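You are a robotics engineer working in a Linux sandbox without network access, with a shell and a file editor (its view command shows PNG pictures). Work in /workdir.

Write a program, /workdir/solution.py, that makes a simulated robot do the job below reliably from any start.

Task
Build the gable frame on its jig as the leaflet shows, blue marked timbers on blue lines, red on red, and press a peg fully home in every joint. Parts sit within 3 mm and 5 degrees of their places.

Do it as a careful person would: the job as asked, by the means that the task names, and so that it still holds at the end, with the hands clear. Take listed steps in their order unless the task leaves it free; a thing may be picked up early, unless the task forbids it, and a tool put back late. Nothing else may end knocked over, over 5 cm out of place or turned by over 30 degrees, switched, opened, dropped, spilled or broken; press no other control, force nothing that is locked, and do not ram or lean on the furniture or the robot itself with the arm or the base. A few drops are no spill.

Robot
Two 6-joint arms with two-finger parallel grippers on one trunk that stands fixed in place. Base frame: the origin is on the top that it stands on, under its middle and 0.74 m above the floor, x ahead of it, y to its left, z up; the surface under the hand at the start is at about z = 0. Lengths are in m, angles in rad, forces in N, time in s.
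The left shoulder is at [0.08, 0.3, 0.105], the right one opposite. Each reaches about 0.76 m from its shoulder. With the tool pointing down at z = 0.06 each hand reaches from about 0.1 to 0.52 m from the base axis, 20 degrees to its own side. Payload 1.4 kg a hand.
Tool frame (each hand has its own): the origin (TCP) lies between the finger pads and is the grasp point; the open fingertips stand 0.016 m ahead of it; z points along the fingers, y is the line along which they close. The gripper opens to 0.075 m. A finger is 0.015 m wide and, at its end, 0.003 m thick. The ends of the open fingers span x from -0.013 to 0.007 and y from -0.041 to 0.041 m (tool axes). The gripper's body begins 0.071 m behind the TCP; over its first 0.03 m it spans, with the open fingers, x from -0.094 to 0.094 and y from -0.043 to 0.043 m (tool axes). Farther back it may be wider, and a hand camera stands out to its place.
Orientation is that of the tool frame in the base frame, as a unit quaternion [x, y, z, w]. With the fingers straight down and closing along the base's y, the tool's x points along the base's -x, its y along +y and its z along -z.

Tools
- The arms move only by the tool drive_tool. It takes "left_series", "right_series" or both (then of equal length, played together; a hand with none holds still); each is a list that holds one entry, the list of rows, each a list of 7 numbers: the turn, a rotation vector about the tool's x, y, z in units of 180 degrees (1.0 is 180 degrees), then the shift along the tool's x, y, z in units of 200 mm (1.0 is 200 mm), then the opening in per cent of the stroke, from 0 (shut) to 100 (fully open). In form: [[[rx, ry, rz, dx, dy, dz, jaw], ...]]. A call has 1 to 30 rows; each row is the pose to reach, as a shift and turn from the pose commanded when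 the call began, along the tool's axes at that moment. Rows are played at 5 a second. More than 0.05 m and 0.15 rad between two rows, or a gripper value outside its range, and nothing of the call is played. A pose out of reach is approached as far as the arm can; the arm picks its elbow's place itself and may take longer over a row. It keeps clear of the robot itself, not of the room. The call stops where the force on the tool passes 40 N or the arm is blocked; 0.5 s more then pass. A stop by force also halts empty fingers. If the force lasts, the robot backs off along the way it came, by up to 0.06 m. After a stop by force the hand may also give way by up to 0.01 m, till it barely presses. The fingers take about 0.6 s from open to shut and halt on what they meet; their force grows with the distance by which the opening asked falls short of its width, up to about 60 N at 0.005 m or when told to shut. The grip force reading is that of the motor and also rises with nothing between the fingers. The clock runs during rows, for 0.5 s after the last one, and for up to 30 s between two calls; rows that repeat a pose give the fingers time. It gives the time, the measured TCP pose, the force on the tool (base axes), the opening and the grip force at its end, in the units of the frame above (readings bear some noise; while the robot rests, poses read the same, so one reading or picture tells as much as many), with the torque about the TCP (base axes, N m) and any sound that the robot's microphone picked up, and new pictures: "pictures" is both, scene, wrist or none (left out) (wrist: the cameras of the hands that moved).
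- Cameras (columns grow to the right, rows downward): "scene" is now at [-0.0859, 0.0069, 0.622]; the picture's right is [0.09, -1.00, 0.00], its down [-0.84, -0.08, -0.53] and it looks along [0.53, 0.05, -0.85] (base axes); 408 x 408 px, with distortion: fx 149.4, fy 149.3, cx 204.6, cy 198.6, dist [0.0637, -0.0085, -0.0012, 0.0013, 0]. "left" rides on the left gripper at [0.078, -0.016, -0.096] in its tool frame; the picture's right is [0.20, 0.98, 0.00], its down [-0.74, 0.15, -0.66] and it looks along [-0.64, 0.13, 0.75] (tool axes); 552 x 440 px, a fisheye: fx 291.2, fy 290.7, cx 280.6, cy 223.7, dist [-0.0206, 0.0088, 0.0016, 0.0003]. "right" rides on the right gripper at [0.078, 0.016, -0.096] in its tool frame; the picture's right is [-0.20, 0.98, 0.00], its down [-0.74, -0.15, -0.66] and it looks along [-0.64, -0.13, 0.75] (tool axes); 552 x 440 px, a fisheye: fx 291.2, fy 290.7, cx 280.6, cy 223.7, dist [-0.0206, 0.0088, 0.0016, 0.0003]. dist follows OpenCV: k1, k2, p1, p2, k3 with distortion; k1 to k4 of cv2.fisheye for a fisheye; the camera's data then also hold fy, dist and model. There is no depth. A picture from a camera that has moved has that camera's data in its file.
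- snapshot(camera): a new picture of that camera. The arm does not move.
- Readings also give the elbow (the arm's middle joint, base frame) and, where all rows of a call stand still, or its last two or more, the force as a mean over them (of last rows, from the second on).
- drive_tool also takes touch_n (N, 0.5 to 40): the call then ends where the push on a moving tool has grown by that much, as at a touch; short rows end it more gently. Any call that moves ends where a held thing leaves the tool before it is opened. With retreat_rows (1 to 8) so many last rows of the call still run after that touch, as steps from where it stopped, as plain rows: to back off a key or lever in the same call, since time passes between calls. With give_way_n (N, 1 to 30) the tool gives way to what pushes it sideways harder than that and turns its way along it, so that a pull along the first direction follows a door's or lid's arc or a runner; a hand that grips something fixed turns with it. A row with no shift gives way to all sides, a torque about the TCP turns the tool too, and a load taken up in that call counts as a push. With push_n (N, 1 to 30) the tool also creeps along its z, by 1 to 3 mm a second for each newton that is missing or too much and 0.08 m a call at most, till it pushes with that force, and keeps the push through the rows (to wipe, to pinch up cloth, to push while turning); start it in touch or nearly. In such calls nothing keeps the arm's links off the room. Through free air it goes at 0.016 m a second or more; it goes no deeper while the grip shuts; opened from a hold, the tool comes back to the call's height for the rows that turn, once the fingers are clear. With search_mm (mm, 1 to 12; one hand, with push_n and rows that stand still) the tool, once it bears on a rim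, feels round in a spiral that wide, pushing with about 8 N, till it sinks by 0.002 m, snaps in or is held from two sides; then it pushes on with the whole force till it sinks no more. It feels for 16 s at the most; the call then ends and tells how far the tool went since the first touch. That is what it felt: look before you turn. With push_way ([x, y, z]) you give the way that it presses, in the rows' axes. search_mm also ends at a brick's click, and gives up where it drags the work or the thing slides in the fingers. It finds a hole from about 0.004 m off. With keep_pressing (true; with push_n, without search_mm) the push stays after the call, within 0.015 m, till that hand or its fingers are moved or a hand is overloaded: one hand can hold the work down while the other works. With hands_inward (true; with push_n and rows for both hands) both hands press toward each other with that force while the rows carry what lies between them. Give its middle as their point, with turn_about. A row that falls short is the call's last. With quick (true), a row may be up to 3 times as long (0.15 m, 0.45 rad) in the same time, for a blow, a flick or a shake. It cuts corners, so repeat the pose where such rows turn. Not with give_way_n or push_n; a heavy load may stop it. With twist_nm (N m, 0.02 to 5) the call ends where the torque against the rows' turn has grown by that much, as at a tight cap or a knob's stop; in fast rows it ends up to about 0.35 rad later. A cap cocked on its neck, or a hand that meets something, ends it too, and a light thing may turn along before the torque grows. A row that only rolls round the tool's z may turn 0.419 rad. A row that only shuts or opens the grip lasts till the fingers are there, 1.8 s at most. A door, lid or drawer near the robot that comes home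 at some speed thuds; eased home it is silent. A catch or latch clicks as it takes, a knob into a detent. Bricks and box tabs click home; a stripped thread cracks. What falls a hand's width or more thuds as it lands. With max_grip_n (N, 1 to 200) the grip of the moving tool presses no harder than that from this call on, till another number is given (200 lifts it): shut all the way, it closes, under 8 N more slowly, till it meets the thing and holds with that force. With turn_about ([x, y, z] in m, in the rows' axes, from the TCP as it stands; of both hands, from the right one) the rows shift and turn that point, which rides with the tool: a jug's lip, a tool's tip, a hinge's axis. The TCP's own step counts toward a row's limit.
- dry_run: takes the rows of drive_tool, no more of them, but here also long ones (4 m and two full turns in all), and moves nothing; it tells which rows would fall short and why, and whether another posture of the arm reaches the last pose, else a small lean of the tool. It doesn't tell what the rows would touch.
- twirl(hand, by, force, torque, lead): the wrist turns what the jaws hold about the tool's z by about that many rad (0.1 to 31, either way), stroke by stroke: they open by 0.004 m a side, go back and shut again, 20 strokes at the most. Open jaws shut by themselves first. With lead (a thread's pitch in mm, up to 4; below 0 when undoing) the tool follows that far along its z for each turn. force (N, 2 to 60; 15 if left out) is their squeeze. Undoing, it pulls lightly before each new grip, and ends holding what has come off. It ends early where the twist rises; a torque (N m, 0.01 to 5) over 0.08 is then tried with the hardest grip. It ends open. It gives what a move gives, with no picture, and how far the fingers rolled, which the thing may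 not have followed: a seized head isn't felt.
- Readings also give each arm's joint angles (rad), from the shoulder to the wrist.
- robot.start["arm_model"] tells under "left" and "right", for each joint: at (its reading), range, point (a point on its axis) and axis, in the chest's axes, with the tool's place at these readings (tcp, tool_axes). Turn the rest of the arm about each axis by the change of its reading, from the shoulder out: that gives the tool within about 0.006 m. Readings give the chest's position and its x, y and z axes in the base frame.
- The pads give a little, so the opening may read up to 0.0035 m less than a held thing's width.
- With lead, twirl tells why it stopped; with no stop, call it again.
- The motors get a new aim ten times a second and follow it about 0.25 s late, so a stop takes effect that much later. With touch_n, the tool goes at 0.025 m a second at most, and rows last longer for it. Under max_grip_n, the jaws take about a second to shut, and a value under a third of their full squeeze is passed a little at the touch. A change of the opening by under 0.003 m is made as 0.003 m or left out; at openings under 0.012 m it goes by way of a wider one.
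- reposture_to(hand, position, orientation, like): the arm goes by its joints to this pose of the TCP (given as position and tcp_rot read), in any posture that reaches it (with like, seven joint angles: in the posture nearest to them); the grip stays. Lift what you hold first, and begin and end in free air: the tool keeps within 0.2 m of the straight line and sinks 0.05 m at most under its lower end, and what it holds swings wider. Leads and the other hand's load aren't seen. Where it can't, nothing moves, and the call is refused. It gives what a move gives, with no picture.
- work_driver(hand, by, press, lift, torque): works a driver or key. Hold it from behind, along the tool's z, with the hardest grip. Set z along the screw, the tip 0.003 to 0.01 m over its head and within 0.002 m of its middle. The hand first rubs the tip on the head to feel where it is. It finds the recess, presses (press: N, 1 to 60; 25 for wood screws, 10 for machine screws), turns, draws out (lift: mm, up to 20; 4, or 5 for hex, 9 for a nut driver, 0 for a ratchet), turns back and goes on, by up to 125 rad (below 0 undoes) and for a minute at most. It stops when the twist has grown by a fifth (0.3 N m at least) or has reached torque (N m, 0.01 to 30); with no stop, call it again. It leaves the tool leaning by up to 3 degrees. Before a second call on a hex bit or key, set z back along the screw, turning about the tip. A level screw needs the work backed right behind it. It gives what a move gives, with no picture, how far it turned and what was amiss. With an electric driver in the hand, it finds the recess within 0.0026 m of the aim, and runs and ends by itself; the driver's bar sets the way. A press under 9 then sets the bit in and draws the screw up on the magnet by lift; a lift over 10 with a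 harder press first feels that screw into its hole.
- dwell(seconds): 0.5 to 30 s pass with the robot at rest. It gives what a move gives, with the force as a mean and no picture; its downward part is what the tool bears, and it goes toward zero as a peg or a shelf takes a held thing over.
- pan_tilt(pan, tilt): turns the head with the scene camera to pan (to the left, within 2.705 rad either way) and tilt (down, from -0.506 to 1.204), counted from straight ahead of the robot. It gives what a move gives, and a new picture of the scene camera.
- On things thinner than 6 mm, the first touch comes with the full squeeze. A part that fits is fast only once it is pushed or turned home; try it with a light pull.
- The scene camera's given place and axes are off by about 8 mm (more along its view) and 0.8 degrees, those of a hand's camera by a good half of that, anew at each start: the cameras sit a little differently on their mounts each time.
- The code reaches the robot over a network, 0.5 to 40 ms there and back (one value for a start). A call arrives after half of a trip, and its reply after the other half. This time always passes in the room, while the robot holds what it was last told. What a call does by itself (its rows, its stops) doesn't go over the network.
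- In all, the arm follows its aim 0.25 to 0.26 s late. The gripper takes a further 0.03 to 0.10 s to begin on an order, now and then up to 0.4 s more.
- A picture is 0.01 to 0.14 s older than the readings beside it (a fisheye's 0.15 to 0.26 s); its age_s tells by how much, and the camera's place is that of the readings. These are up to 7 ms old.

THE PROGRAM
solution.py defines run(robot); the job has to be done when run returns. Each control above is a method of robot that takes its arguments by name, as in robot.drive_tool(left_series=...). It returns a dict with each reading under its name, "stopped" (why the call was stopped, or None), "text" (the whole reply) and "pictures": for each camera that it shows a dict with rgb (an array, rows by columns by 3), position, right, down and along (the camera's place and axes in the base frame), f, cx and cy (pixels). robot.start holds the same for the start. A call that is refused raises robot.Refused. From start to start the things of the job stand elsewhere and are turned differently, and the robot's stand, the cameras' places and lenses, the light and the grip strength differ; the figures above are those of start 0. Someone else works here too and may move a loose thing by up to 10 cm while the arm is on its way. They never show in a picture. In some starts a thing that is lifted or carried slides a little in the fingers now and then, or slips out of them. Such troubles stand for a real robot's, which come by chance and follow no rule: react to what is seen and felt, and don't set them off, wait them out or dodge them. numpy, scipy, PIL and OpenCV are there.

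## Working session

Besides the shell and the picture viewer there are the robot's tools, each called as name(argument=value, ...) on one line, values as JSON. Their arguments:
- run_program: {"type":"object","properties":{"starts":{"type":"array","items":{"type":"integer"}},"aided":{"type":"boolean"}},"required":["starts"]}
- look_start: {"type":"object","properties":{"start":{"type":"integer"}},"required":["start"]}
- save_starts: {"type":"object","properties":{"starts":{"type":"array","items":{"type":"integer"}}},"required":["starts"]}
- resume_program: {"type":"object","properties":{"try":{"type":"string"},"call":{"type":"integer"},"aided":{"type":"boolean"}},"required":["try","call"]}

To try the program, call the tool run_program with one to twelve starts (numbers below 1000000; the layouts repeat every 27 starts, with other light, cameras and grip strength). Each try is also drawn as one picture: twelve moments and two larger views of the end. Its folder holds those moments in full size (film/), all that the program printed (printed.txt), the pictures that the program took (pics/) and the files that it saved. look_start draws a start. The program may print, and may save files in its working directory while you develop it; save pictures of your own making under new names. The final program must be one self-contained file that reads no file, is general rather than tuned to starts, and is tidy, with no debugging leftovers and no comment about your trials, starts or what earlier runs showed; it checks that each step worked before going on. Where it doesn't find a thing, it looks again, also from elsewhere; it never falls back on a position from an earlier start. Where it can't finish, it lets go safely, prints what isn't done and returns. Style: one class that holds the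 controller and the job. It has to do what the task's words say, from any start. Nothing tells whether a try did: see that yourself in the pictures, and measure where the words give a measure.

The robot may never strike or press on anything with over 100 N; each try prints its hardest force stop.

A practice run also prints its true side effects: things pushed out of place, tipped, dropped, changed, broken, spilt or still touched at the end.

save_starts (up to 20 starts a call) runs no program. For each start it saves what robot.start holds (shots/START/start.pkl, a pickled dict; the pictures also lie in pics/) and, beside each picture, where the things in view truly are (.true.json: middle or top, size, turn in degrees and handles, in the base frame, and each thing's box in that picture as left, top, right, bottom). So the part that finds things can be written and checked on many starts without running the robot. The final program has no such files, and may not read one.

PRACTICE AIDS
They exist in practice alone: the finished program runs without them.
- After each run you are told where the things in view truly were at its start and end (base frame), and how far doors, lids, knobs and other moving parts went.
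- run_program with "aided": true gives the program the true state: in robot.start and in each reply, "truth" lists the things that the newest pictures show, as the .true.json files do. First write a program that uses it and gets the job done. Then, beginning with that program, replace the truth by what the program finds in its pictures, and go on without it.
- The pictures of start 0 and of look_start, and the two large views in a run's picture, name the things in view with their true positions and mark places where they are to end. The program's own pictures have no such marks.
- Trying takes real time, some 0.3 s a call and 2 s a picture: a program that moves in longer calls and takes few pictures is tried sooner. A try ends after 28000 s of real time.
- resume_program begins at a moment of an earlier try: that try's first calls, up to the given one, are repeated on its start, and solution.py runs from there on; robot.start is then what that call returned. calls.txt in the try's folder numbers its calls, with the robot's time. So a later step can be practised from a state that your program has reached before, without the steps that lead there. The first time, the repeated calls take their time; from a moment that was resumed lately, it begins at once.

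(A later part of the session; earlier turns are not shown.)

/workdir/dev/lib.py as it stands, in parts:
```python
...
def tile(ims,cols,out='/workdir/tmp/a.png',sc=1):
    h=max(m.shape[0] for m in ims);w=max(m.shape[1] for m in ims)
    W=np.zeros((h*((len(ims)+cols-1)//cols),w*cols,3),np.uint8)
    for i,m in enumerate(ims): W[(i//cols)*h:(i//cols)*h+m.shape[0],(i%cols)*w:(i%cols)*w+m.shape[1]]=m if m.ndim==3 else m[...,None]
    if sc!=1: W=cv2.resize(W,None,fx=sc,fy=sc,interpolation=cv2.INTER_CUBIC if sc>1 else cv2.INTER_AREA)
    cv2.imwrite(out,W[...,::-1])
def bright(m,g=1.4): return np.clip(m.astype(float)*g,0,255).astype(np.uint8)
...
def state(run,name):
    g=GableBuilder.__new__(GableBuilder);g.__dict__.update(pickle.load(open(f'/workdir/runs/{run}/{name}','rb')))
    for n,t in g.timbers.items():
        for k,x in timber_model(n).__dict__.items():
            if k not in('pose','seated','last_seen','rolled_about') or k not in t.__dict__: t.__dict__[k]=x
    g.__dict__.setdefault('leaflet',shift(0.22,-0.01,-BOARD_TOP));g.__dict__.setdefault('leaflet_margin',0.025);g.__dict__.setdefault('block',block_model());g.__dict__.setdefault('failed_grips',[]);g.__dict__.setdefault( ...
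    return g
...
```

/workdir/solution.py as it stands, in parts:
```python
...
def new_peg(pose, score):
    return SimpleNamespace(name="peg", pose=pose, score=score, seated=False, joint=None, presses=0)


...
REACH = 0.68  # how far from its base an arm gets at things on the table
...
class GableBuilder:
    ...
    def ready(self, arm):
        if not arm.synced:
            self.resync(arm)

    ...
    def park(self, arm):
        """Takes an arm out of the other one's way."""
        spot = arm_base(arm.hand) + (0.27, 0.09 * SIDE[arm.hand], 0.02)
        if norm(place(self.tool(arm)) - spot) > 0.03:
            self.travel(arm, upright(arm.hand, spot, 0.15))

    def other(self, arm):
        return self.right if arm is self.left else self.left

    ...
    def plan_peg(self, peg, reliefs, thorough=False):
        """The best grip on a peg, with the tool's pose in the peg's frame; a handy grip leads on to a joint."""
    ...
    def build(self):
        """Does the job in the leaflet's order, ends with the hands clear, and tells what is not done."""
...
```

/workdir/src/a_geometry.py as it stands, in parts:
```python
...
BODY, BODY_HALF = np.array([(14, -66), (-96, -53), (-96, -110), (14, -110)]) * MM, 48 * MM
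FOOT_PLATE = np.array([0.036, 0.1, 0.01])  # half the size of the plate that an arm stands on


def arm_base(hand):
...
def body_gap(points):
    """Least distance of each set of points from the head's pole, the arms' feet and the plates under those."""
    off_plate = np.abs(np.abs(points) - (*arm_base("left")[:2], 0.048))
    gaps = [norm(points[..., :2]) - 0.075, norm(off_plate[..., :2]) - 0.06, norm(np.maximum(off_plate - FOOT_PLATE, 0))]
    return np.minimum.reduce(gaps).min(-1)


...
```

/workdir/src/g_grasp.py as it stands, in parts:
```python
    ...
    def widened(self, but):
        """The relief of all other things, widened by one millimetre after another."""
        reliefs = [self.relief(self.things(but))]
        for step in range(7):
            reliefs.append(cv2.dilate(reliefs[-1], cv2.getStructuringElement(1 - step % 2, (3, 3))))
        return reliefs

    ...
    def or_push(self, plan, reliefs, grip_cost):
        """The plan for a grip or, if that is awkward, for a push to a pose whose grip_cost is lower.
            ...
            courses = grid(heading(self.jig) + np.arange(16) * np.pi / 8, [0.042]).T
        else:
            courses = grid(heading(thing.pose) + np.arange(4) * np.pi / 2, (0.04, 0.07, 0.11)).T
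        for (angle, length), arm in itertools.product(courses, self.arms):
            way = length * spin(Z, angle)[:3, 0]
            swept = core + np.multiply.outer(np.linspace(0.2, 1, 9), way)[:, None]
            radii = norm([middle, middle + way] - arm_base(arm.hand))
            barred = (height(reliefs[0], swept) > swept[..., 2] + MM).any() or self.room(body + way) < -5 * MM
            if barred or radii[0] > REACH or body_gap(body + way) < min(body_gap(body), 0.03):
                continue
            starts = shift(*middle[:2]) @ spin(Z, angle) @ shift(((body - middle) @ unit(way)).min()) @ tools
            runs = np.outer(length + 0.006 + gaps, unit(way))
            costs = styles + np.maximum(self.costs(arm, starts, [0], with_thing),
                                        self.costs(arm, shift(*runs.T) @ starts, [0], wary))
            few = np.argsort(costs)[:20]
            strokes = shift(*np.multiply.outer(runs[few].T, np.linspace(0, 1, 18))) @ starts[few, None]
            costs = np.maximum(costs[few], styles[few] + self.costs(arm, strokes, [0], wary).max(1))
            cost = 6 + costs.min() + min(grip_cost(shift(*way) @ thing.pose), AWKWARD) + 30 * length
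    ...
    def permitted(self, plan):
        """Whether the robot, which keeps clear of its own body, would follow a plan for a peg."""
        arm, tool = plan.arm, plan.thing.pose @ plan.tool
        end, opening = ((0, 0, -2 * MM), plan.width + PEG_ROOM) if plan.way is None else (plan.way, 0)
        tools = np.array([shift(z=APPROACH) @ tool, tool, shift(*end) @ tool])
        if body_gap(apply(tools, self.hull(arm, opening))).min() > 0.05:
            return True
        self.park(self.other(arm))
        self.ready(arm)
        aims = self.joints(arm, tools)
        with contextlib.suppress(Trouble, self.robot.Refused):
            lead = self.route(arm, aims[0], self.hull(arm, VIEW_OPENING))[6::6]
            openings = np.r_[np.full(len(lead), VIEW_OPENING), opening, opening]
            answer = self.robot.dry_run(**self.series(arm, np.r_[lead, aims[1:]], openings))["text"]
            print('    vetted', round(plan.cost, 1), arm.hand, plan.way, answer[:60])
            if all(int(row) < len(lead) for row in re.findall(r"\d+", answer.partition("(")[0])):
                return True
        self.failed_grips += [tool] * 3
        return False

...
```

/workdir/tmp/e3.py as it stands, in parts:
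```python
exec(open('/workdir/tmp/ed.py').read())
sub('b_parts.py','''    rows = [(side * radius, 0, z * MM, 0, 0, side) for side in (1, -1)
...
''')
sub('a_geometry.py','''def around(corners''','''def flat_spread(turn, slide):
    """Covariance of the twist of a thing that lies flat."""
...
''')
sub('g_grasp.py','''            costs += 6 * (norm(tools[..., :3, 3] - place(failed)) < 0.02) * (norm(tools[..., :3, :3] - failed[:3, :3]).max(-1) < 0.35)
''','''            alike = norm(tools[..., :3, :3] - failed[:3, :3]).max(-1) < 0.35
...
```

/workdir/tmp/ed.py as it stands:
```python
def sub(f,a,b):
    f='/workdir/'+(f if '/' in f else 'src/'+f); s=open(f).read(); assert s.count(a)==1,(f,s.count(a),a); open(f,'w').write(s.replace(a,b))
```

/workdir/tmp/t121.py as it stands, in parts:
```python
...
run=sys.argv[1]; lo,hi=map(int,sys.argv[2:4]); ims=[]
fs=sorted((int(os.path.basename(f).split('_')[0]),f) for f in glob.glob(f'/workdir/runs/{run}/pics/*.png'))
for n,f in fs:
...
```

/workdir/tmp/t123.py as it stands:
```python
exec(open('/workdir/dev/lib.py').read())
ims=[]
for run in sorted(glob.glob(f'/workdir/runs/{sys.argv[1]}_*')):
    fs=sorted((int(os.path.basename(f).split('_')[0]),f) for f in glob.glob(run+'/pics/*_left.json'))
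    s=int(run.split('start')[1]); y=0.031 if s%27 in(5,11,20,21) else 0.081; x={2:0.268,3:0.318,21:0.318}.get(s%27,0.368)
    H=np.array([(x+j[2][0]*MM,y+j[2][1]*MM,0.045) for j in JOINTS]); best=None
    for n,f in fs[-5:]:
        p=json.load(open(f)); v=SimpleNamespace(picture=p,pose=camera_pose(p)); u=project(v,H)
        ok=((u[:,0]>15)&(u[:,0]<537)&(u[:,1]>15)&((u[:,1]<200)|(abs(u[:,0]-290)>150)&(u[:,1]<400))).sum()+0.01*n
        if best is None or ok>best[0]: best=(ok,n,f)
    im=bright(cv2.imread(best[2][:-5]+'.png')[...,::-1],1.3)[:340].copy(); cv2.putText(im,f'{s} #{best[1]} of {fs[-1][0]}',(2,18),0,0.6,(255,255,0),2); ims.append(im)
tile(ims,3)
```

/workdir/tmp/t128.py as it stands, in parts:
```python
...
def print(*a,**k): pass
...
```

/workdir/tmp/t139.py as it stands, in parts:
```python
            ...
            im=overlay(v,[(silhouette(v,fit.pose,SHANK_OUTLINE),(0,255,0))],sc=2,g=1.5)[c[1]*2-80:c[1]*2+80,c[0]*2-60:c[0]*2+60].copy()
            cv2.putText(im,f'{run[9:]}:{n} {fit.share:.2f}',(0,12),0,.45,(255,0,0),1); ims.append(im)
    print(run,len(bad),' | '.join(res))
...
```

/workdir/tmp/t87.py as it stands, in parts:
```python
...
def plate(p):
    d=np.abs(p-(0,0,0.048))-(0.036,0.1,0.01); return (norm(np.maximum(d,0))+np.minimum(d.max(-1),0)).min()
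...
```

```bash
cd /workdir; python3 - <<'E'
exec(open('tmp/ed.py').read())
sub('g_grasp.py','''            if barred or radii[0] > REACH or body_gap(body + way) < min(body_gap(body), 0.03):
''','''            if barred or radii[0] > REACH or body_gap(body * (1, 1, 0) + way + (0, 0, PLATE_HEIGHT)) < 0.02:
''')
sub('a_geometry.py','''FOOT_PLATE = np.array([0.036, 0.1, 0.01])  # half the size of the plate that an arm stands on
''','''FOOT_PLATE = np.array([0.036, 0.1, 0.01])  # half the size of the plate that an arm stands on
PLATE_HEIGHT = 0.048  # of its middle over the table
''')
sub('a_geometry.py','''[:2], 0.048))''','''[:2], PLATE_HEIGHT))''')
sub('g_grasp.py','''        self.park(self.other(arm))
        self.ready(arm)
        aims =''','''        self.park(self.other(arm))
        self.park(arm)
        self.ready(arm)
        aims =''')
sub('g_grasp.py','''"""Whether the robot, which keeps clear of its own body, would follow a plan for a peg."""''','''"""Whether the robot, which keeps clear of its own body, would follow a plan for a peg; notes it if not."""''')
E
dev/build.sh; cp solution.py tmp/clean_v3.py; diff tmp/clean_v2.py solution.py; awk 'length>120' solution.py; python3 -m pyflakes solution.py 2>&1 | head; grep -n "print(" solution.py
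timeout 60 python3 - <<'E'
exec(open('/workdir/dev/lib.py').read())
g=state('056_start28','survey.pkl')
peg=[p for p in g.pegs if abs(p.pose[0,3]-0.11)<0.005 and p.pose[1,3]<-0.3][0]; R=g.widened(peg)
t=time.time();p=g.plan_peg(peg,R,True); print(p.cost,time.time()-t)
p=g.or_push(p._replace(cost=60),R,lambda pose:g.plan_peg(new_peg(pose,1),R).cost); print(p.cost,p.way,time.time()-t)
g=state('044_start40','t7.pkl')
peg=[p for p in g.pegs if abs(p.pose[0,3]-0.159)<0.005 and p.pose[1,3]<-0.3][0]; R=g.widened(peg)
p=g.plan_peg(peg,R,True); print(p.cost)
p=g.or_push(p,R,lambda pose:g.plan_peg(new_peg(pose,1),R).cost); print(p.cost,p.way,time.time()-t)
E
```

```text
2342 solution.py
8a9
> import re
141a143
> PLATE_HEIGHT = 0.048  # of its middle over the table
150c152
<     off_plate = np.abs(np.abs(points) - (*arm_base("left")[:2], 0.048))
---
>     off_plate = np.abs(np.abs(points) - (*arm_base("left")[:2], PLATE_HEIGHT))
228c230
<     """Close-set points on the fingers at these openings and on the body's underside, in the tool frame."""
---
>     """Close-set points on the fingers at these openings and on the body's lower part, in the tool frame."""
233,234c235,236
<     underside = [around(BODY, y, 7)[:8, [X, Z, Y]] for y in np.linspace(-BODY_HALF, BODY_HALF, 9)]
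<     return np.vstack([np.reshape(points, (-1, 3)), *underside])
---
>     body = [around(BODY, y, 7)[:12, [X, Z, Y]] for y in np.linspace(-BODY_HALF, BODY_HALF, 9)]
>     return np.vstack([np.reshape(points, (-1, 3)), *body])
879a882
> VIEW_OPENING = 0.06  # of the fingers, to look at a thing from there
1091a1095,1102
>     @staticmethod
>     def series(arm, aims, openings):
>         """Joint aims and openings as the argument that gives the robot the rows of this hand."""
>         steps = inv(forward(arm.hand, arm.aim)) @ forward(arm.hand, aims)
>         rows = np.c_[Rotation.from_matrix(steps[:, :3, :3]).as_rotvec() / np.pi, place(steps) / 0.2,
>                      np.full(len(aims), 100 * openings / STROKE)]
>         return {arm.hand + "_series": [rows.tolist()]}
> 
1102,1104d1112
<             steps = inv(forward(arm.hand, arm.aim)) @ forward(arm.hand, part)
<             series = np.c_[Rotation.from_matrix(steps[:, :3, :3]).as_rotvec() / np.pi, place(steps) / 0.2,
<                            np.full(len(part), 100 * arm.opening / STROKE)]
1106c1114
<             self.take(self.robot.drive_tool(**{arm.hand + "_series": [series.tolist()]}, pictures=pictures, **options))
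---
>             self.take(self.robot.drive_tool(**self.series(arm, part, arm.opening), pictures=pictures, **options))
1588c1596
<             if barred or radii[0] > REACH:
---
>             if barred or radii[0] > REACH or body_gap(body * (1, 1, 0) + way + (0, 0, PLATE_HEIGHT)) < 0.02:
1602a1611,1630
>     def permitted(self, plan):
>         """Whether the robot, which keeps clear of its own body, would follow a plan for a peg; notes it if not."""
>         arm, tool = plan.arm, plan.thing.pose @ plan.tool
>         end, opening = ((0, 0, -2 * MM), plan.width + PEG_ROOM) if plan.way is None else (plan.way, 0)
>         tools = np.array([shift(z=APPROACH) @ tool, tool, shift(*end) @ tool])
>         if body_gap(apply(tools, self.hull(arm, opening))).min() > 0.05:
>             return True
>         self.park(self.other(arm))
>         self.park(arm)
>         self.ready(arm)
>         aims = self.joints(arm, tools)
>         with contextlib.suppress(Trouble, self.robot.Refused):
>             lead = self.route(arm, aims[0], self.hull(arm, VIEW_OPENING))[6::6]
>             openings = np.r_[np.full(len(lead), VIEW_OPENING), opening, opening]
>             answer = self.robot.dry_run(**self.series(arm, np.r_[lead, aims[1:]], openings))["text"]
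>             if all(int(row) < len(lead) for row in re.findall(r"\d+", answer.partition("(")[0])):
>                 return True
>         self.failed_grips += [tool] * 3
>         return False
> 
1631c1659
<         arm.opening = 0.06
---
>         arm.opening = VIEW_OPENING
2015c2043
<         """Looks harder for a way to get at a lying peg whose plain grips are awkward."""
---
>         """Looks harder for a way to get at a peg whose plain grips are awkward or not permitted."""
2017,2020c2045,2052
<         if plan.cost > PLAIN and not standing(peg):
<             plan = self.plan_peg(peg, reliefs, thorough=True)
<             plan = self.or_push(plan, reliefs, lambda pose: self.plan_peg(new_peg(pose, 1), reliefs).cost)
<         return self.feasible(plan)
---
>         for _ in range(4):
>             if plan.cost > PLAIN and not standing(peg):
>                 plan = self.plan_peg(peg, reliefs, thorough=True)
>                 plan = self.or_push(plan, reliefs, lambda pose: self.plan_peg(new_peg(pose, 1), reliefs).cost)
>             if self.permitted(self.feasible(plan)):
>                 return plan
>             plan = self.plan_peg(peg, reliefs)
>         raise Trouble("a peg lies too close to the robot's body")
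python3.13: No module named pyflakes
2309:            print(f"Stopped: {trouble}.")
2338:        print("Not done: " + "; ".join(undone) + "." if undone else "The frame is built and every peg is home.")
18.127725097114872 5.97488260269165
60 None 7.53378438949585
20.014624869500153
18.46536245846267 [ 0.    -0.052  0.   ] 17.229844331741333
```

run_program(starts=[111,109,110,99,94])

```text
start 111: the program ran to its end; ended at 1397 s after 657 calls; force stops 0; side effects: none; picture: runs/057_start111/film.png
truly, at the start (base frame, m): tie beam middle [0.345, 0.332, 0.01], turned -4.0 degrees; collar beam middle [0.248, 0.523, 0.01], turned 18.0 degrees; blue marked post middle [0.257, 0.433, 0.01], turned -2.0 degrees; blue marked brace middle [0.201, -0.225, 0.01], turned -4.0 degrees; blue marked rafter middle [0.337, -0.17, 0.01], turned -5.0 degrees; red marked post middle [0.415, -0.225, 0.01], turned 0.0 degrees; red marked brace middle [0.581, 0.41, 0.01], turned 0.0 degrees; red marked rafter middle [0.313, 0.386, 0.01], turned 2.0 degrees; oak peg middle [0.336, -0.397, 0.007], turned 64.0 degrees; oak peg middle [0.522, -0.224, 0.007], turned -114.0 degrees; oak peg middle [0.456, -0.409, 0.007], turned -143.0 degrees; oak peg middle [0.544, -0.174, 0.007], turned -171.0 degrees; oak peg middle [0.405, -0.256, 0.006], turned 30.0 degrees; oak peg middle [0.533, -0.053, 0.006], turned -20.0 degrees; oak peg middle [0.237, -0.426, 0.007], turned -132.0 degrees; oak peg middle [0.449, -0.287, 0.007], turned 134.0 degrees
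truly, at the end (base frame, m): tie beam middle [0.319, 0.081, 0.022], turned -90.0 degrees; collar beam middle [0.391, 0.081, 0.022], turned -90.0 degrees; blue marked post middle [0.256, 0.185, 0.022], turned 1.0 degrees; blue marked brace middle [0.286, 0.153, 0.022], turned -45.0 degrees; blue marked rafter middle [0.381, 0.169, 0.022], turned -45.0 degrees; red marked post middle [0.257, -0.024, 0.022], turned 0.0 degrees; red marked brace middle [0.287, 0.008, 0.022], turned 45.0 degrees; red marked rafter middle [0.382, -0.006, 0.022], turned 45.0 degrees; oak peg middle [0.319, -0.069, 0.031], turned 31.0 degrees; oak peg middle [0.391, 0.159, 0.03], turned 68.0 degrees; oak peg middle [0.391, 0.003, 0.03], turned 53.0 degrees; oak peg middle [0.469, 0.082, 0.03], turned -4.0 degrees; oak peg middle [0.254, -0.025, 0.03], turned 5.0 degrees; oak peg middle [0.253, 0.185, 0.03], turned 33.0 degrees; oak peg middle [0.318, 0.186, 0.03], turned -96.0 degrees; oak peg middle [0.318, 0.231, 0.03], turned 73.0 degrees
The frame is built and every peg is home.

start 109: the program ran to its end; ended at 1803 s after 812 calls; force stops 0; side effects: none; picture: runs/057_start109/film.png
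truly, at the start (base frame, m): tie beam middle [0.353, 0.339, 0.01], turned -2.0 degrees; collar beam middle [0.46, 0.571, 0.01], turned 15.0 degrees; blue marked post middle [0.238, 0.472, 0.01], turned 13.0 degrees; blue marked brace middle [0.257, -0.221, 0.01], turned -1.0 degrees; blue marked rafter middle [0.348, -0.173, 0.01], turned -1.0 degrees; red marked post middle [0.448, -0.218, 0.01], turned 4.0 degrees; red marked brace middle [0.452, 0.461, 0.01], turned 18.0 degrees; red marked rafter middle [0.375, 0.385, 0.01], turned 0.0 degrees; oak peg middle [0.665, -0.311, 0.007], turned -69.0 degrees; oak peg middle [0.12, -0.199, 0.007], turned -81.0 degrees; oak peg middle [0.61, -0.184, 0.007], turned 90.0 degrees; oak peg middle [0.391, -0.267, 0.007], turned -9.0 degrees; oak peg middle [0.43, -0.371, 0.007], turned 64.0 degrees; oak peg middle [0.341, -0.262, 0.007], turned 3.0 degrees; oak peg middle [0.652, -0.189, 0.007], turned 106.0 degrees; oak peg middle [0.155, -0.26, 0.007], turned 176.0 degrees
truly, at the end (base frame, m): tie beam middle [0.368, 0.081, 0.022], turned -90.0 degrees; collar beam middle [0.44, 0.081, 0.022], turned -90.0 degrees; blue marked post middle [0.306, 0.185, 0.022], turned 1.0 degrees; blue marked brace middle [0.336, 0.153, 0.022], turned -45.0 degrees; blue marked rafter middle [0.43, 0.168, 0.022], turned -45.0 degrees; red marked post middle [0.306, -0.024, 0.022], turned 0.0 degrees; red marked brace middle [0.336, 0.008, 0.022], turned 45.0 degrees; red marked rafter middle [0.43, -0.007, 0.022], turned 45.0 degrees; oak peg middle [0.368, -0.024, 0.03], turned 16.0 degrees; oak peg middle [0.368, 0.041, 0.03], turned 22.0 degrees; oak peg middle [0.303, -0.024, 0.03], turned 12.0 degrees; oak peg middle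 [0.518, 0.081, 0.03], turned 39.0 degrees; oak peg middle [0.368, 0.231, 0.031], turned 95.0 degrees; oak peg middle [0.368, 0.186, 0.03], turned 65.0 degrees; oak peg middle [0.44, 0.159, 0.03], turned 91.0 degrees; oak peg middle [0.368, 0.12, 0.03], turned 33.0 degrees
The frame is built and every peg is home.

start 110: the program ran to its end; ended at 1343 s after 608 calls; force stops 0; side effects: none; picture: runs/057_start110/film.png
truly, at the start (base frame, m): tie beam middle [0.358, 0.317, 0.01], turned 1.0 degrees; collar beam middle [0.255, 0.578, 0.01], turned 79.0 degrees; blue marked post middle [0.123, 0.514, 0.01], turned 12.0 degrees; blue marked brace middle [0.235, -0.211, 0.01], turned 0.0 degrees; blue marked rafter middle [0.275, -0.17, 0.01], turned 0.0 degrees; red marked post middle [0.406, -0.214, 0.01], turned -4.0 degrees; red marked brace middle [0.476, 0.465, 0.01], turned 18.0 degrees; red marked rafter middle [0.239, 0.4, 0.01], turned -14.0 degrees; oak peg middle [0.456, -0.154, 0.007], turned 91.0 degrees; oak peg middle [-0.004, -0.198, 0.007], turned -41.0 degrees; oak peg middle [0.502, -0.373, 0.007], turned -125.0 degrees; oak peg middle [0.085, -0.066, 0.007], turned 155.0 degrees; oak peg middle [0.425, -0.373, 0.007], turned 2.0 degrees; oak peg middle [0.504, -0.267, 0.007], turned -10.0 degrees; oak peg middle [0.355, -0.392, 0.007], turned 163.0 degrees; oak peg middle [0.233, -0.402, 0.007], turned -68.0 degrees
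truly, at the end (base frame, m): tie beam middle [0.268, 0.081, 0.022], turned -90.0 degrees; collar beam middle [0.34, 0.081, 0.022], turned -90.0 degrees; blue marked post middle [0.206, 0.185, 0.022], turned 0.0 degrees; blue marked brace middle [0.236, 0.153, 0.022], turned -45.0 degrees; blue marked rafter middle [0.331, 0.168, 0.022], turned -45.0 degrees; red marked post middle [0.206, -0.024, 0.022], turned 0.0 degrees; red marked brace middle [0.236, 0.008, 0.022], turned 45.0 degrees; red marked rafter middle [0.331, -0.007, 0.022], turned 45.0 degrees; oak peg middle [0.268, 0.041, 0.03], turned 33.0 degrees; oak peg middle [0.418, 0.081, 0.03], turned 37.0 degrees; oak peg middle [0.268, -0.024, 0.03], turned 56.0 degrees; oak peg middle [0.203, -0.024, 0.03], turned 40.0 degrees; oak peg middle [0.268, 0.186, 0.03], turned 37.0 degrees; oak peg middle [0.34, 0.003, 0.03], turned 43.0 degrees; oak peg middle [0.268, 0.121, 0.03], turned 48.0 degrees; oak peg middle [0.34, 0.159, 0.03], turned 60.0 degrees
The frame is built and every peg is home.

start 99: the program ran to its end; ended at 1370 s after 641 calls; force stops 0; side effects: none; picture: runs/057_start99/film.png
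truly, at the start (base frame, m): tie beam middle [0.446, 0.333, 0.01], turned -3.0 degrees; collar beam middle [0.631, 0.509, 0.01], turned 1.0 degrees; blue marked post middle [0.319, 0.513, 0.01], turned 154.0 degrees; blue marked brace middle [0.298, -0.237, 0.01], turned -3.0 degrees; blue marked rafter middle [0.327, -0.175, 0.01], turned -4.0 degrees; red marked post middle [0.459, -0.226, 0.01], turned 4.0 degrees; red marked brace middle [0.506, 0.444, 0.01], turned 5.0 degrees; red marked rafter middle [0.406, 0.388, 0.01], turned 2.0 degrees; oak peg middle [0.125, 0.06, 0.007], turned 151.0 degrees; oak peg middle [0.177, -0.367, 0.007], turned -21.0 degrees; oak peg middle [0.395, -0.433, 0.007], turned 94.0 degrees; oak peg middle [0.136, -0.195, 0.007], turned 90.0 degrees; oak peg middle [0.439, -0.381, 0.007], turned -62.0 degrees; oak peg middle [0.343, -0.393, 0.007], turned 42.0 degrees; oak peg middle [0.322, -0.292, 0.025], turned -179.0 degrees; oak peg middle [0.643, -0.295, 0.007], turned 121.0 degrees
truly, at the end (base frame, m): tie beam middle [0.368, 0.08, 0.022], turned -90.0 degrees; collar beam middle [0.44, 0.08, 0.022], turned -90.0 degrees; blue marked post middle [0.306, 0.185, 0.022], turned 1.0 degrees; blue marked brace middle [0.336, 0.153, 0.022], turned -45.0 degrees; blue marked rafter middle [0.431, 0.168, 0.022], turned -45.0 degrees; red marked post middle [0.306, -0.025, 0.022], turned 0.0 degrees; red marked brace middle [0.336, 0.008, 0.022], turned 45.0 degrees; red marked rafter middle [0.431, -0.007, 0.022], turned 45.0 degrees; oak peg middle [0.368, 0.12, 0.03], turned 40.0 degrees; oak peg middle [0.368, -0.025, 0.03], turned 71.0 degrees; oak peg middle [0.44, 0.002, 0.03], turned 26.0 degrees; oak peg middle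 [0.368, 0.185, 0.03], turned 89.0 degrees; oak peg middle [0.368, 0.231, 0.03], turned 82.0 degrees; oak peg middle [0.368, -0.07, 0.03], turned 31.0 degrees; oak peg middle [0.303, -0.025, 0.03], turned -135.0 degrees; oak peg middle [0.368, 0.04, 0.03], turned 39.0 degrees
The frame is built and every peg is home.

start 94: the program ran to its end; ended at 1496 s after 694 calls; force stops 0; side effects: none; picture: runs/057_start94/film.png
truly, at the start (base frame, m): tie beam middle [0.467, 0.337, 0.01], turned 2.0 degrees; collar beam middle [0.415, 0.569, 0.01], turned 179.0 degrees; blue marked post middle [0.271, 0.48, 0.01], turned -159.0 degrees; blue marked brace middle [0.285, -0.225, 0.01], turned 0.0 degrees; blue marked rafter middle [0.342, -0.183, 0.01], turned -1.0 degrees; red marked post middle [0.674, -0.213, 0.01], turned -163.0 degrees; red marked brace middle [0.595, 0.484, 0.01], turned 130.0 degrees; red marked rafter middle [0.346, 0.387, 0.01], turned -1.0 degrees; oak peg middle [0.562, -0.197, 0.007], turned -124.0 degrees; oak peg middle [0.484, -0.133, 0.012], turned -85.0 degrees; oak peg middle [0.553, -0.276, 0.007], turned -163.0 degrees; oak peg middle [0.23, -0.286, 0.007], turned -49.0 degrees; oak peg middle [0.548, -0.347, 0.007], turned -40.0 degrees; oak peg middle [0.335, -0.401, 0.007], turned 19.0 degrees; oak peg middle [0.361, -0.131, 0.006], turned -84.0 degrees; oak peg middle [0.463, -0.422, 0.007], turned 24.0 degrees
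truly, at the end (base frame, m): tie beam middle [0.368, 0.081, 0.022], turned -90.0 degrees; collar beam middle [0.44, 0.08, 0.022], turned -90.0 degrees; blue marked post middle [0.306, 0.185, 0.022], turned 0.0 degrees; blue marked brace middle [0.336, 0.153, 0.022], turned -45.0 degrees; blue marked rafter middle [0.43, 0.168, 0.022], turned -45.0 degrees; red marked post middle [0.306, -0.025, 0.022], turned 0.0 degrees; red marked brace middle [0.336, 0.008, 0.022], turned 45.0 degrees; red marked rafter middle [0.43, -0.007, 0.022], turned 45.0 degrees; oak peg middle [0.44, 0.158, 0.03], turned 67.0 degrees; oak peg middle [0.368, 0.185, 0.03], turned 90.0 degrees; oak peg middle [0.303, 0.185, 0.03], turned 36.0 degrees; oak peg middle [0.44, 0.003, 0.03], turned 53.0 degrees; oak peg middle [0.368, 0.231, 0.03], turned 73.0 degrees; oak peg middle [0.368, 0.12, 0.03], turned 34.0 degrees; oak peg middle [0.368, -0.024, 0.03], turned 64.0 degrees; oak peg middle [0.518, 0.081, 0.03], turned 38.0 degrees
The frame is built and every peg is home.
```

```bash
cd /workdir; cmp solution.py tmp/clean_v3.py && cmp solution.py runs/057_start111/solution.py && echo same; for r in 057_start111 057_start109 057_start110 057_start99 057_start94 053_start52 053_start82 053_start83 053_start88; do echo "$r: $(grep -v drive_tool runs/$r/calls.txt | awk '{printf "%s:%s ", $1, substr($4,1,3)}')"; done; ls runs/057_start111/film; python3 tmp/t123.py 057; cp tmp/a.png tmp/b.png
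```

```text
same
057_start111: 1:rep 3:rep 602:dry 
057_start109: 1:rep 3:rep 323:dry 413:dry 655:dry 
057_start110: 1:rep 3:rep 285:rep 471:dry 502:dry 552:dry 553:dry 554:dry 555:dry 558:rep 561:dry 575:dry 
057_start99: 1:rep 3:rep 434:dry 515:dry 557:dry 587:dry 596:rep 606:dry 
057_start94: 1:rep 3:rep 560:dry 574:dry 
053_start52: 1:rep 3:rep 
053_start82: 1:rep 3:rep 94:rep 96:rep 
053_start83: 1:rep 3:rep 272:rep 541:rep 549:rep 551:rep 565:rep 578:rep 581:rep 592:rep 605:rep 612:rep 621:rep 625:rep 629:rep 637:rep 640:rep 
053_start88: 1:rep 3:rep 
00_0s.png
01_37s.png
02_87s.png
03_137s.png
04_231s.png
05_319s.png
06_493s.png
07_680s.png
08_837s.png
09_980s.png
10_1209s.png
11_1397s.png
```

View /workdir/runs/057_start109/film.png

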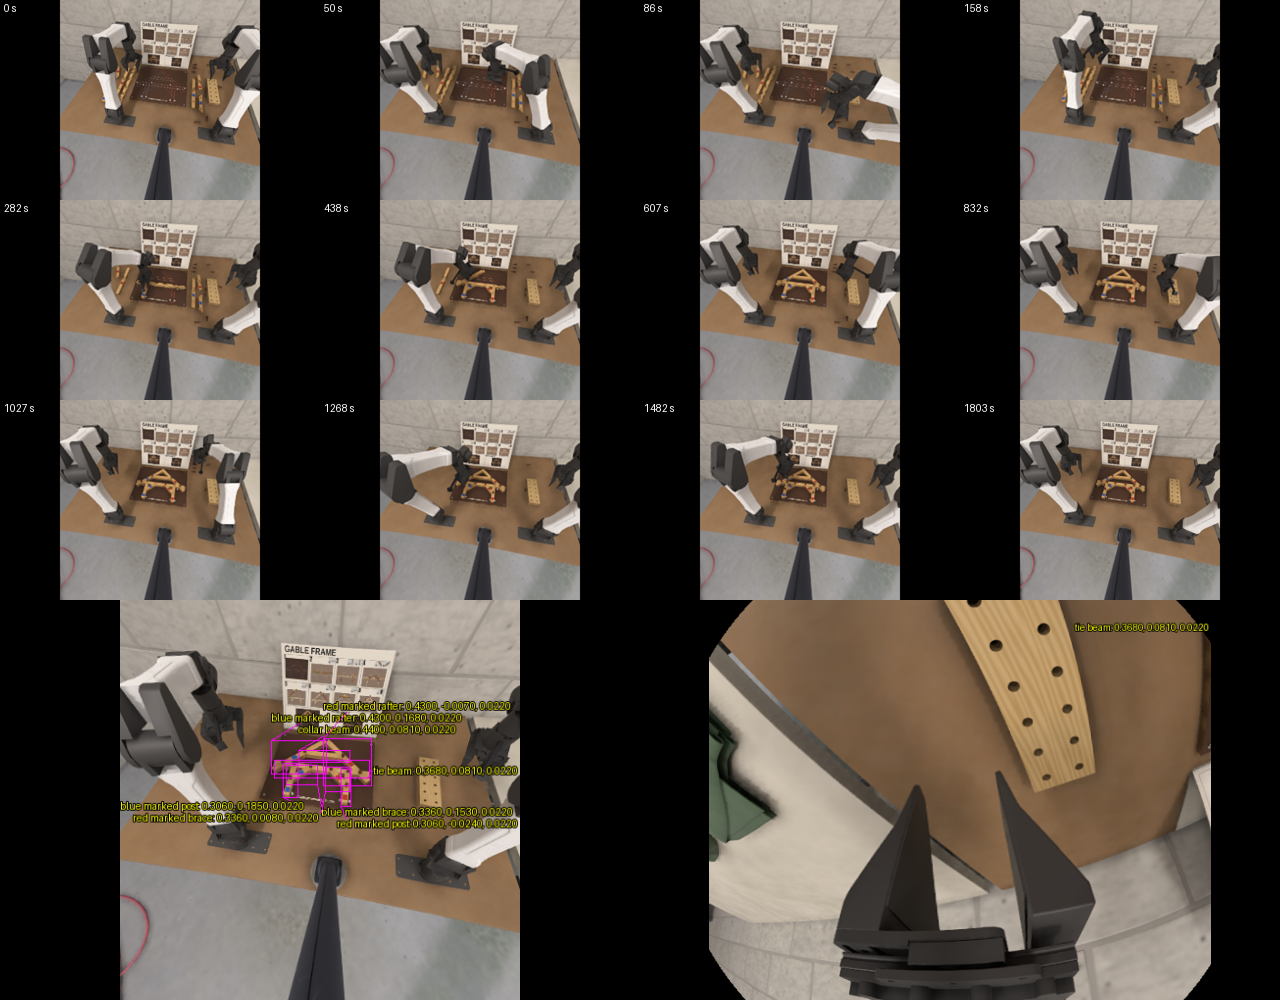

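```bash
cd /workdir; python3 - <<'E'
exec(open('/workdir/dev/lib.py').read())
ims=[]
for s in (111,109,110,99,94):
    fs=sorted((int(os.path.basename(f).split('_')[0]),f) for f in glob.glob(f'/workdir/runs/057_start{s}/pics/*.png'))
    for n,f in fs[-3:]:
        c=bright(cv2.imread(f)[...,::-1],1.2)[:320].copy(); cv2.putText(c,f'{s} '+os.path.basename(f)[:-4],(2,16),0,0.6,(255,255,0),2); ims.append(c)
tile(ims,3,out='/workdir/tmp/b.png')
def picno(run,call):
    n=0;t0=0
    L=[l.split() for l in open(f'/workdir/runs/{run}/calls.txt')]
    last=max(int(os.path.basename(f).split('_')[0]) for f in glob.glob(f'/workdir/runs/{run}/pics/*.png'))
    T=np.array([float(l[1]) for l in L]); return int(call+(last-len(L)+2)*T[call-1]/T[-1])
ims=[]
for run,call in (('057_start110',285),('057_start110',558),('057_start99',596),('053_start82',95),('053_start83',272),('053_start83',560),('053_start83',615)):
    fs=sorted((int(os.path.basename(f).split('_')[0]),f) for f in glob.glob(f'/workdir/runs/{run}/pics/*.png'))
    n0=picno(run,call); k=min(range(len(fs)),key=lambda i:abs(fs[i][0]-n0))
    for n,f in fs[k-4:k+5]:
        c=cv2.resize(bright(cv2.imread(f)[...,::-1],1.25)[30:330,110:450],None,fx=.55,fy=.55,interpolation=cv2.INTER_AREA); cv2.putText(c,f'{run[9:]} '+os.path.basename(f)[:-4],(2,14),0,0.5,(255,255,0),1); ims.append(c)
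tile(ims,9)
E
```

```text
(no output)
```

View /workdir/tmp/b.png

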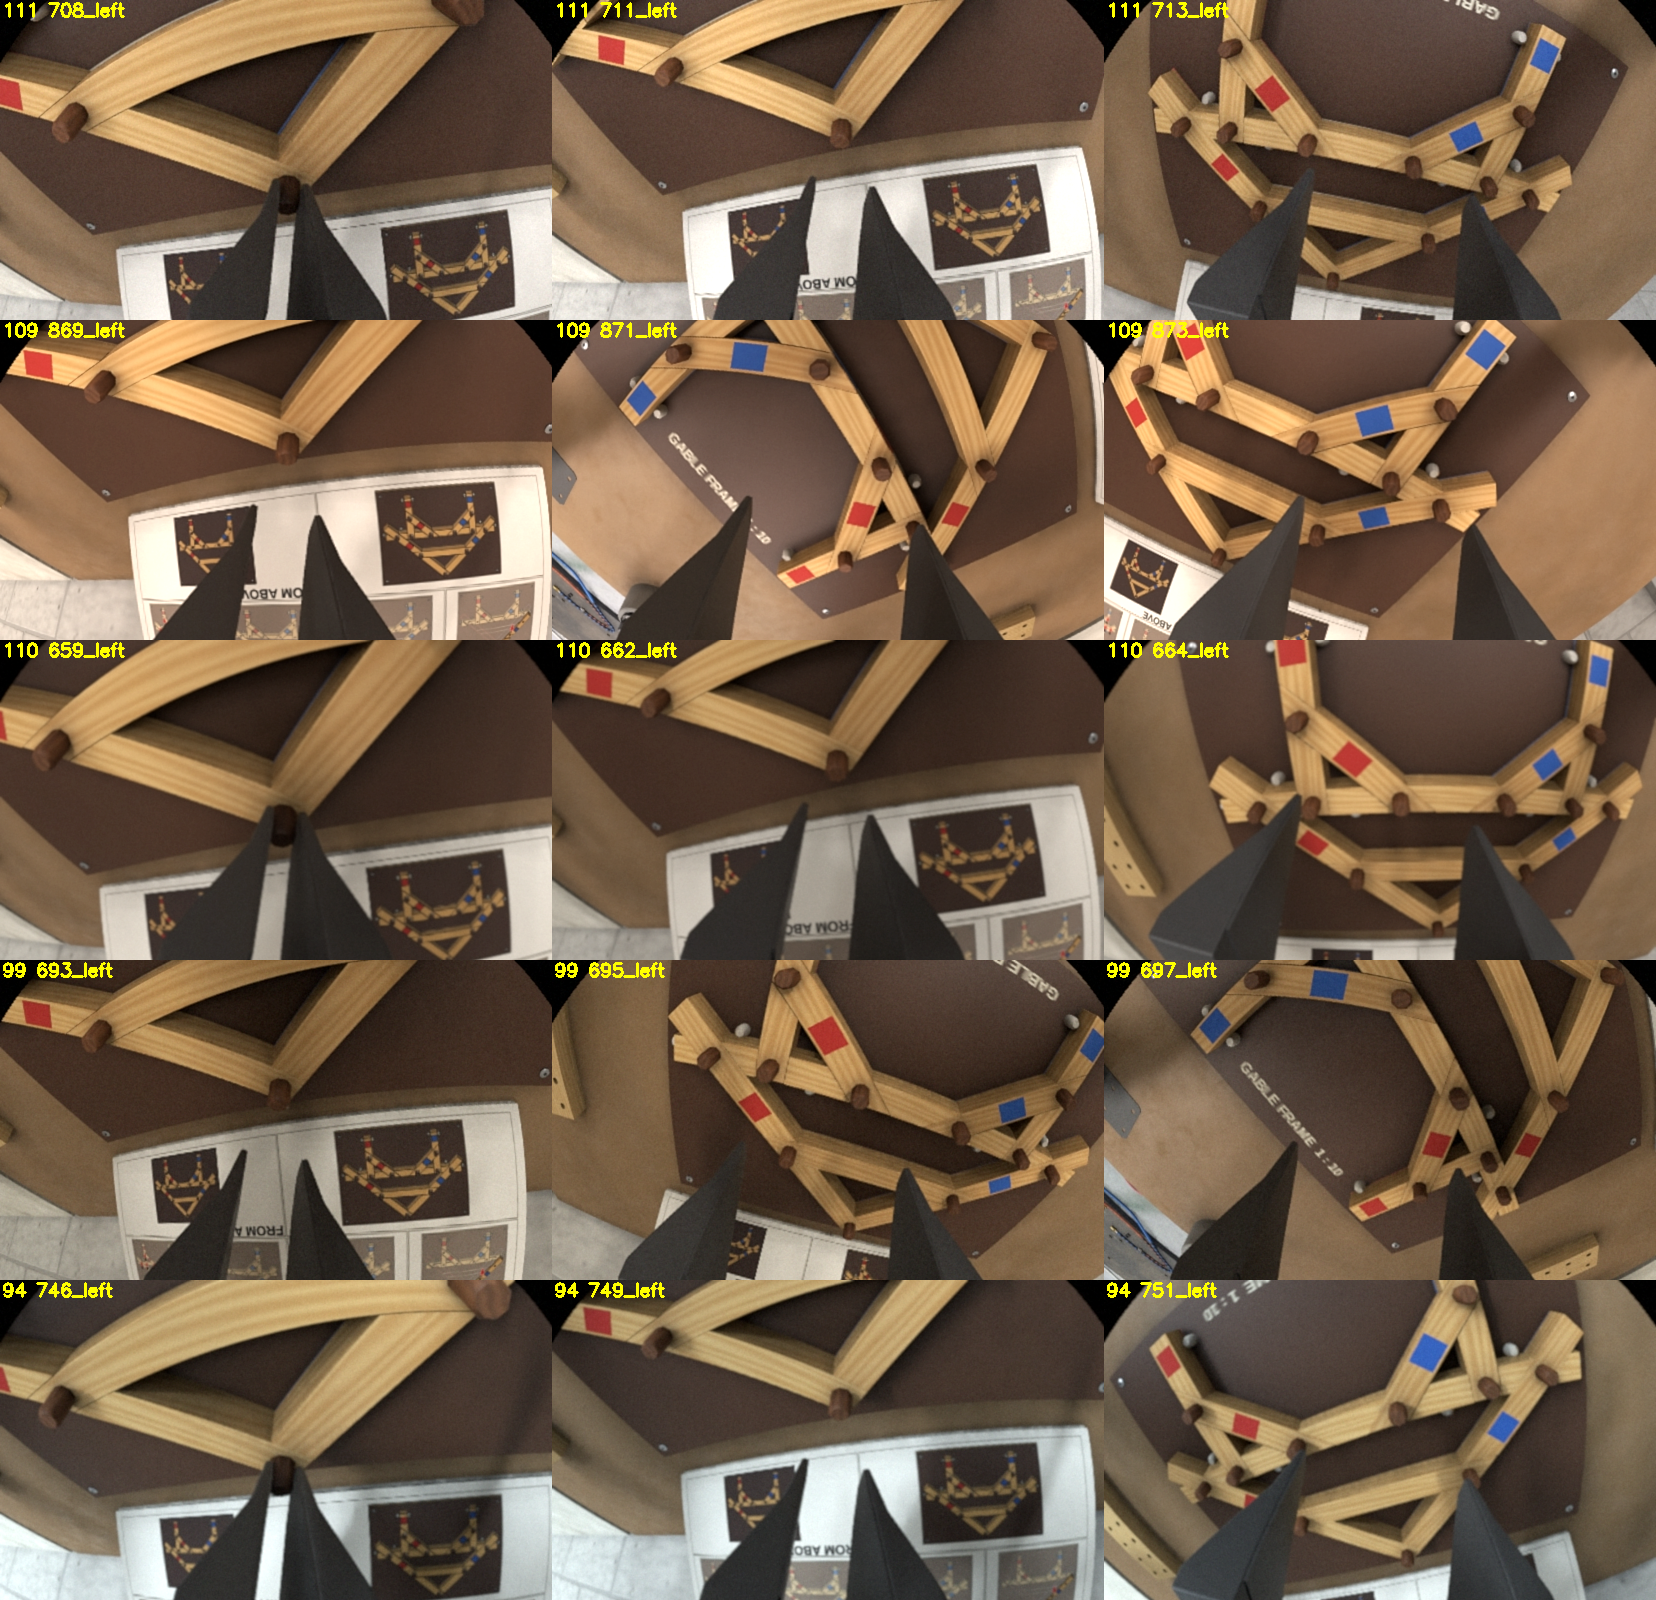

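View /workdir/tmp/a.png

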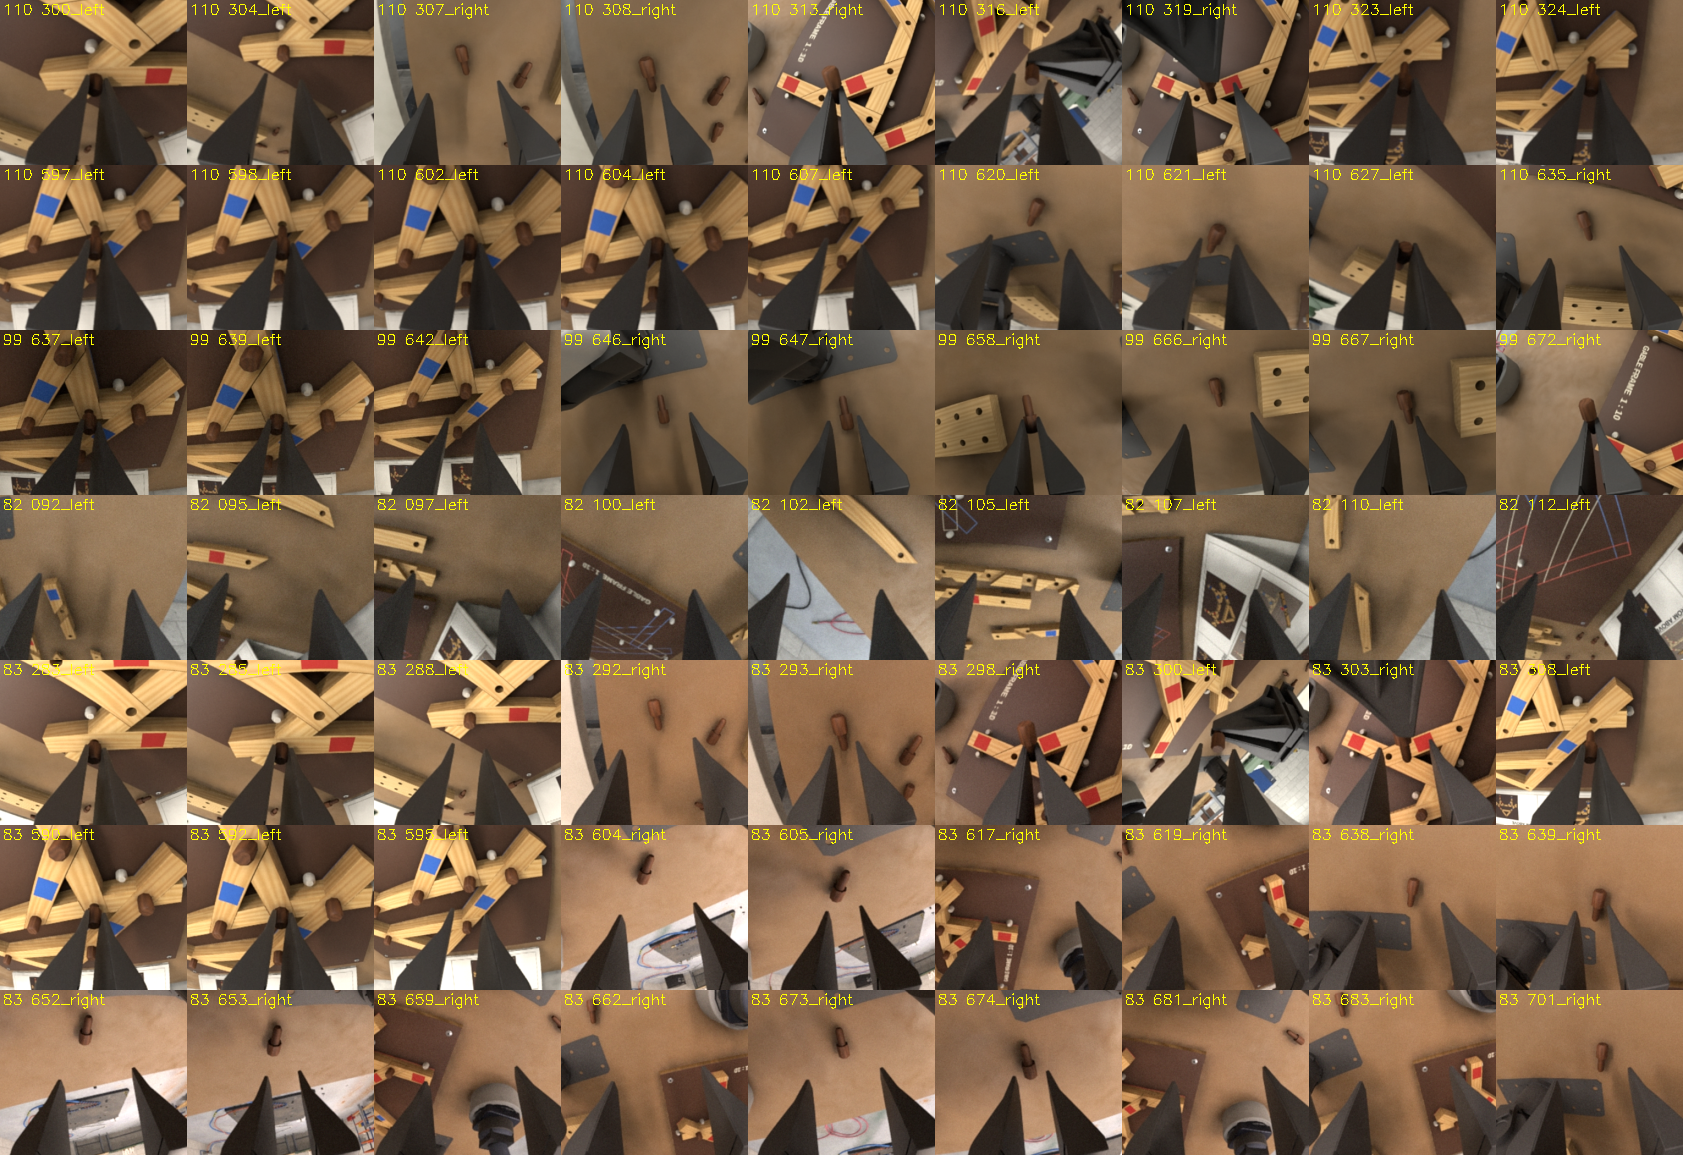

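```bash
cd /workdir && cmp solution.py runs/057_start111/solution.py && echo "same as last run" && python3 -c "import ast;ast.parse(open('solution.py').read());print('parses')" && wc -l solution.py
```

```text
same as last run
parses
2342 solution.py
```

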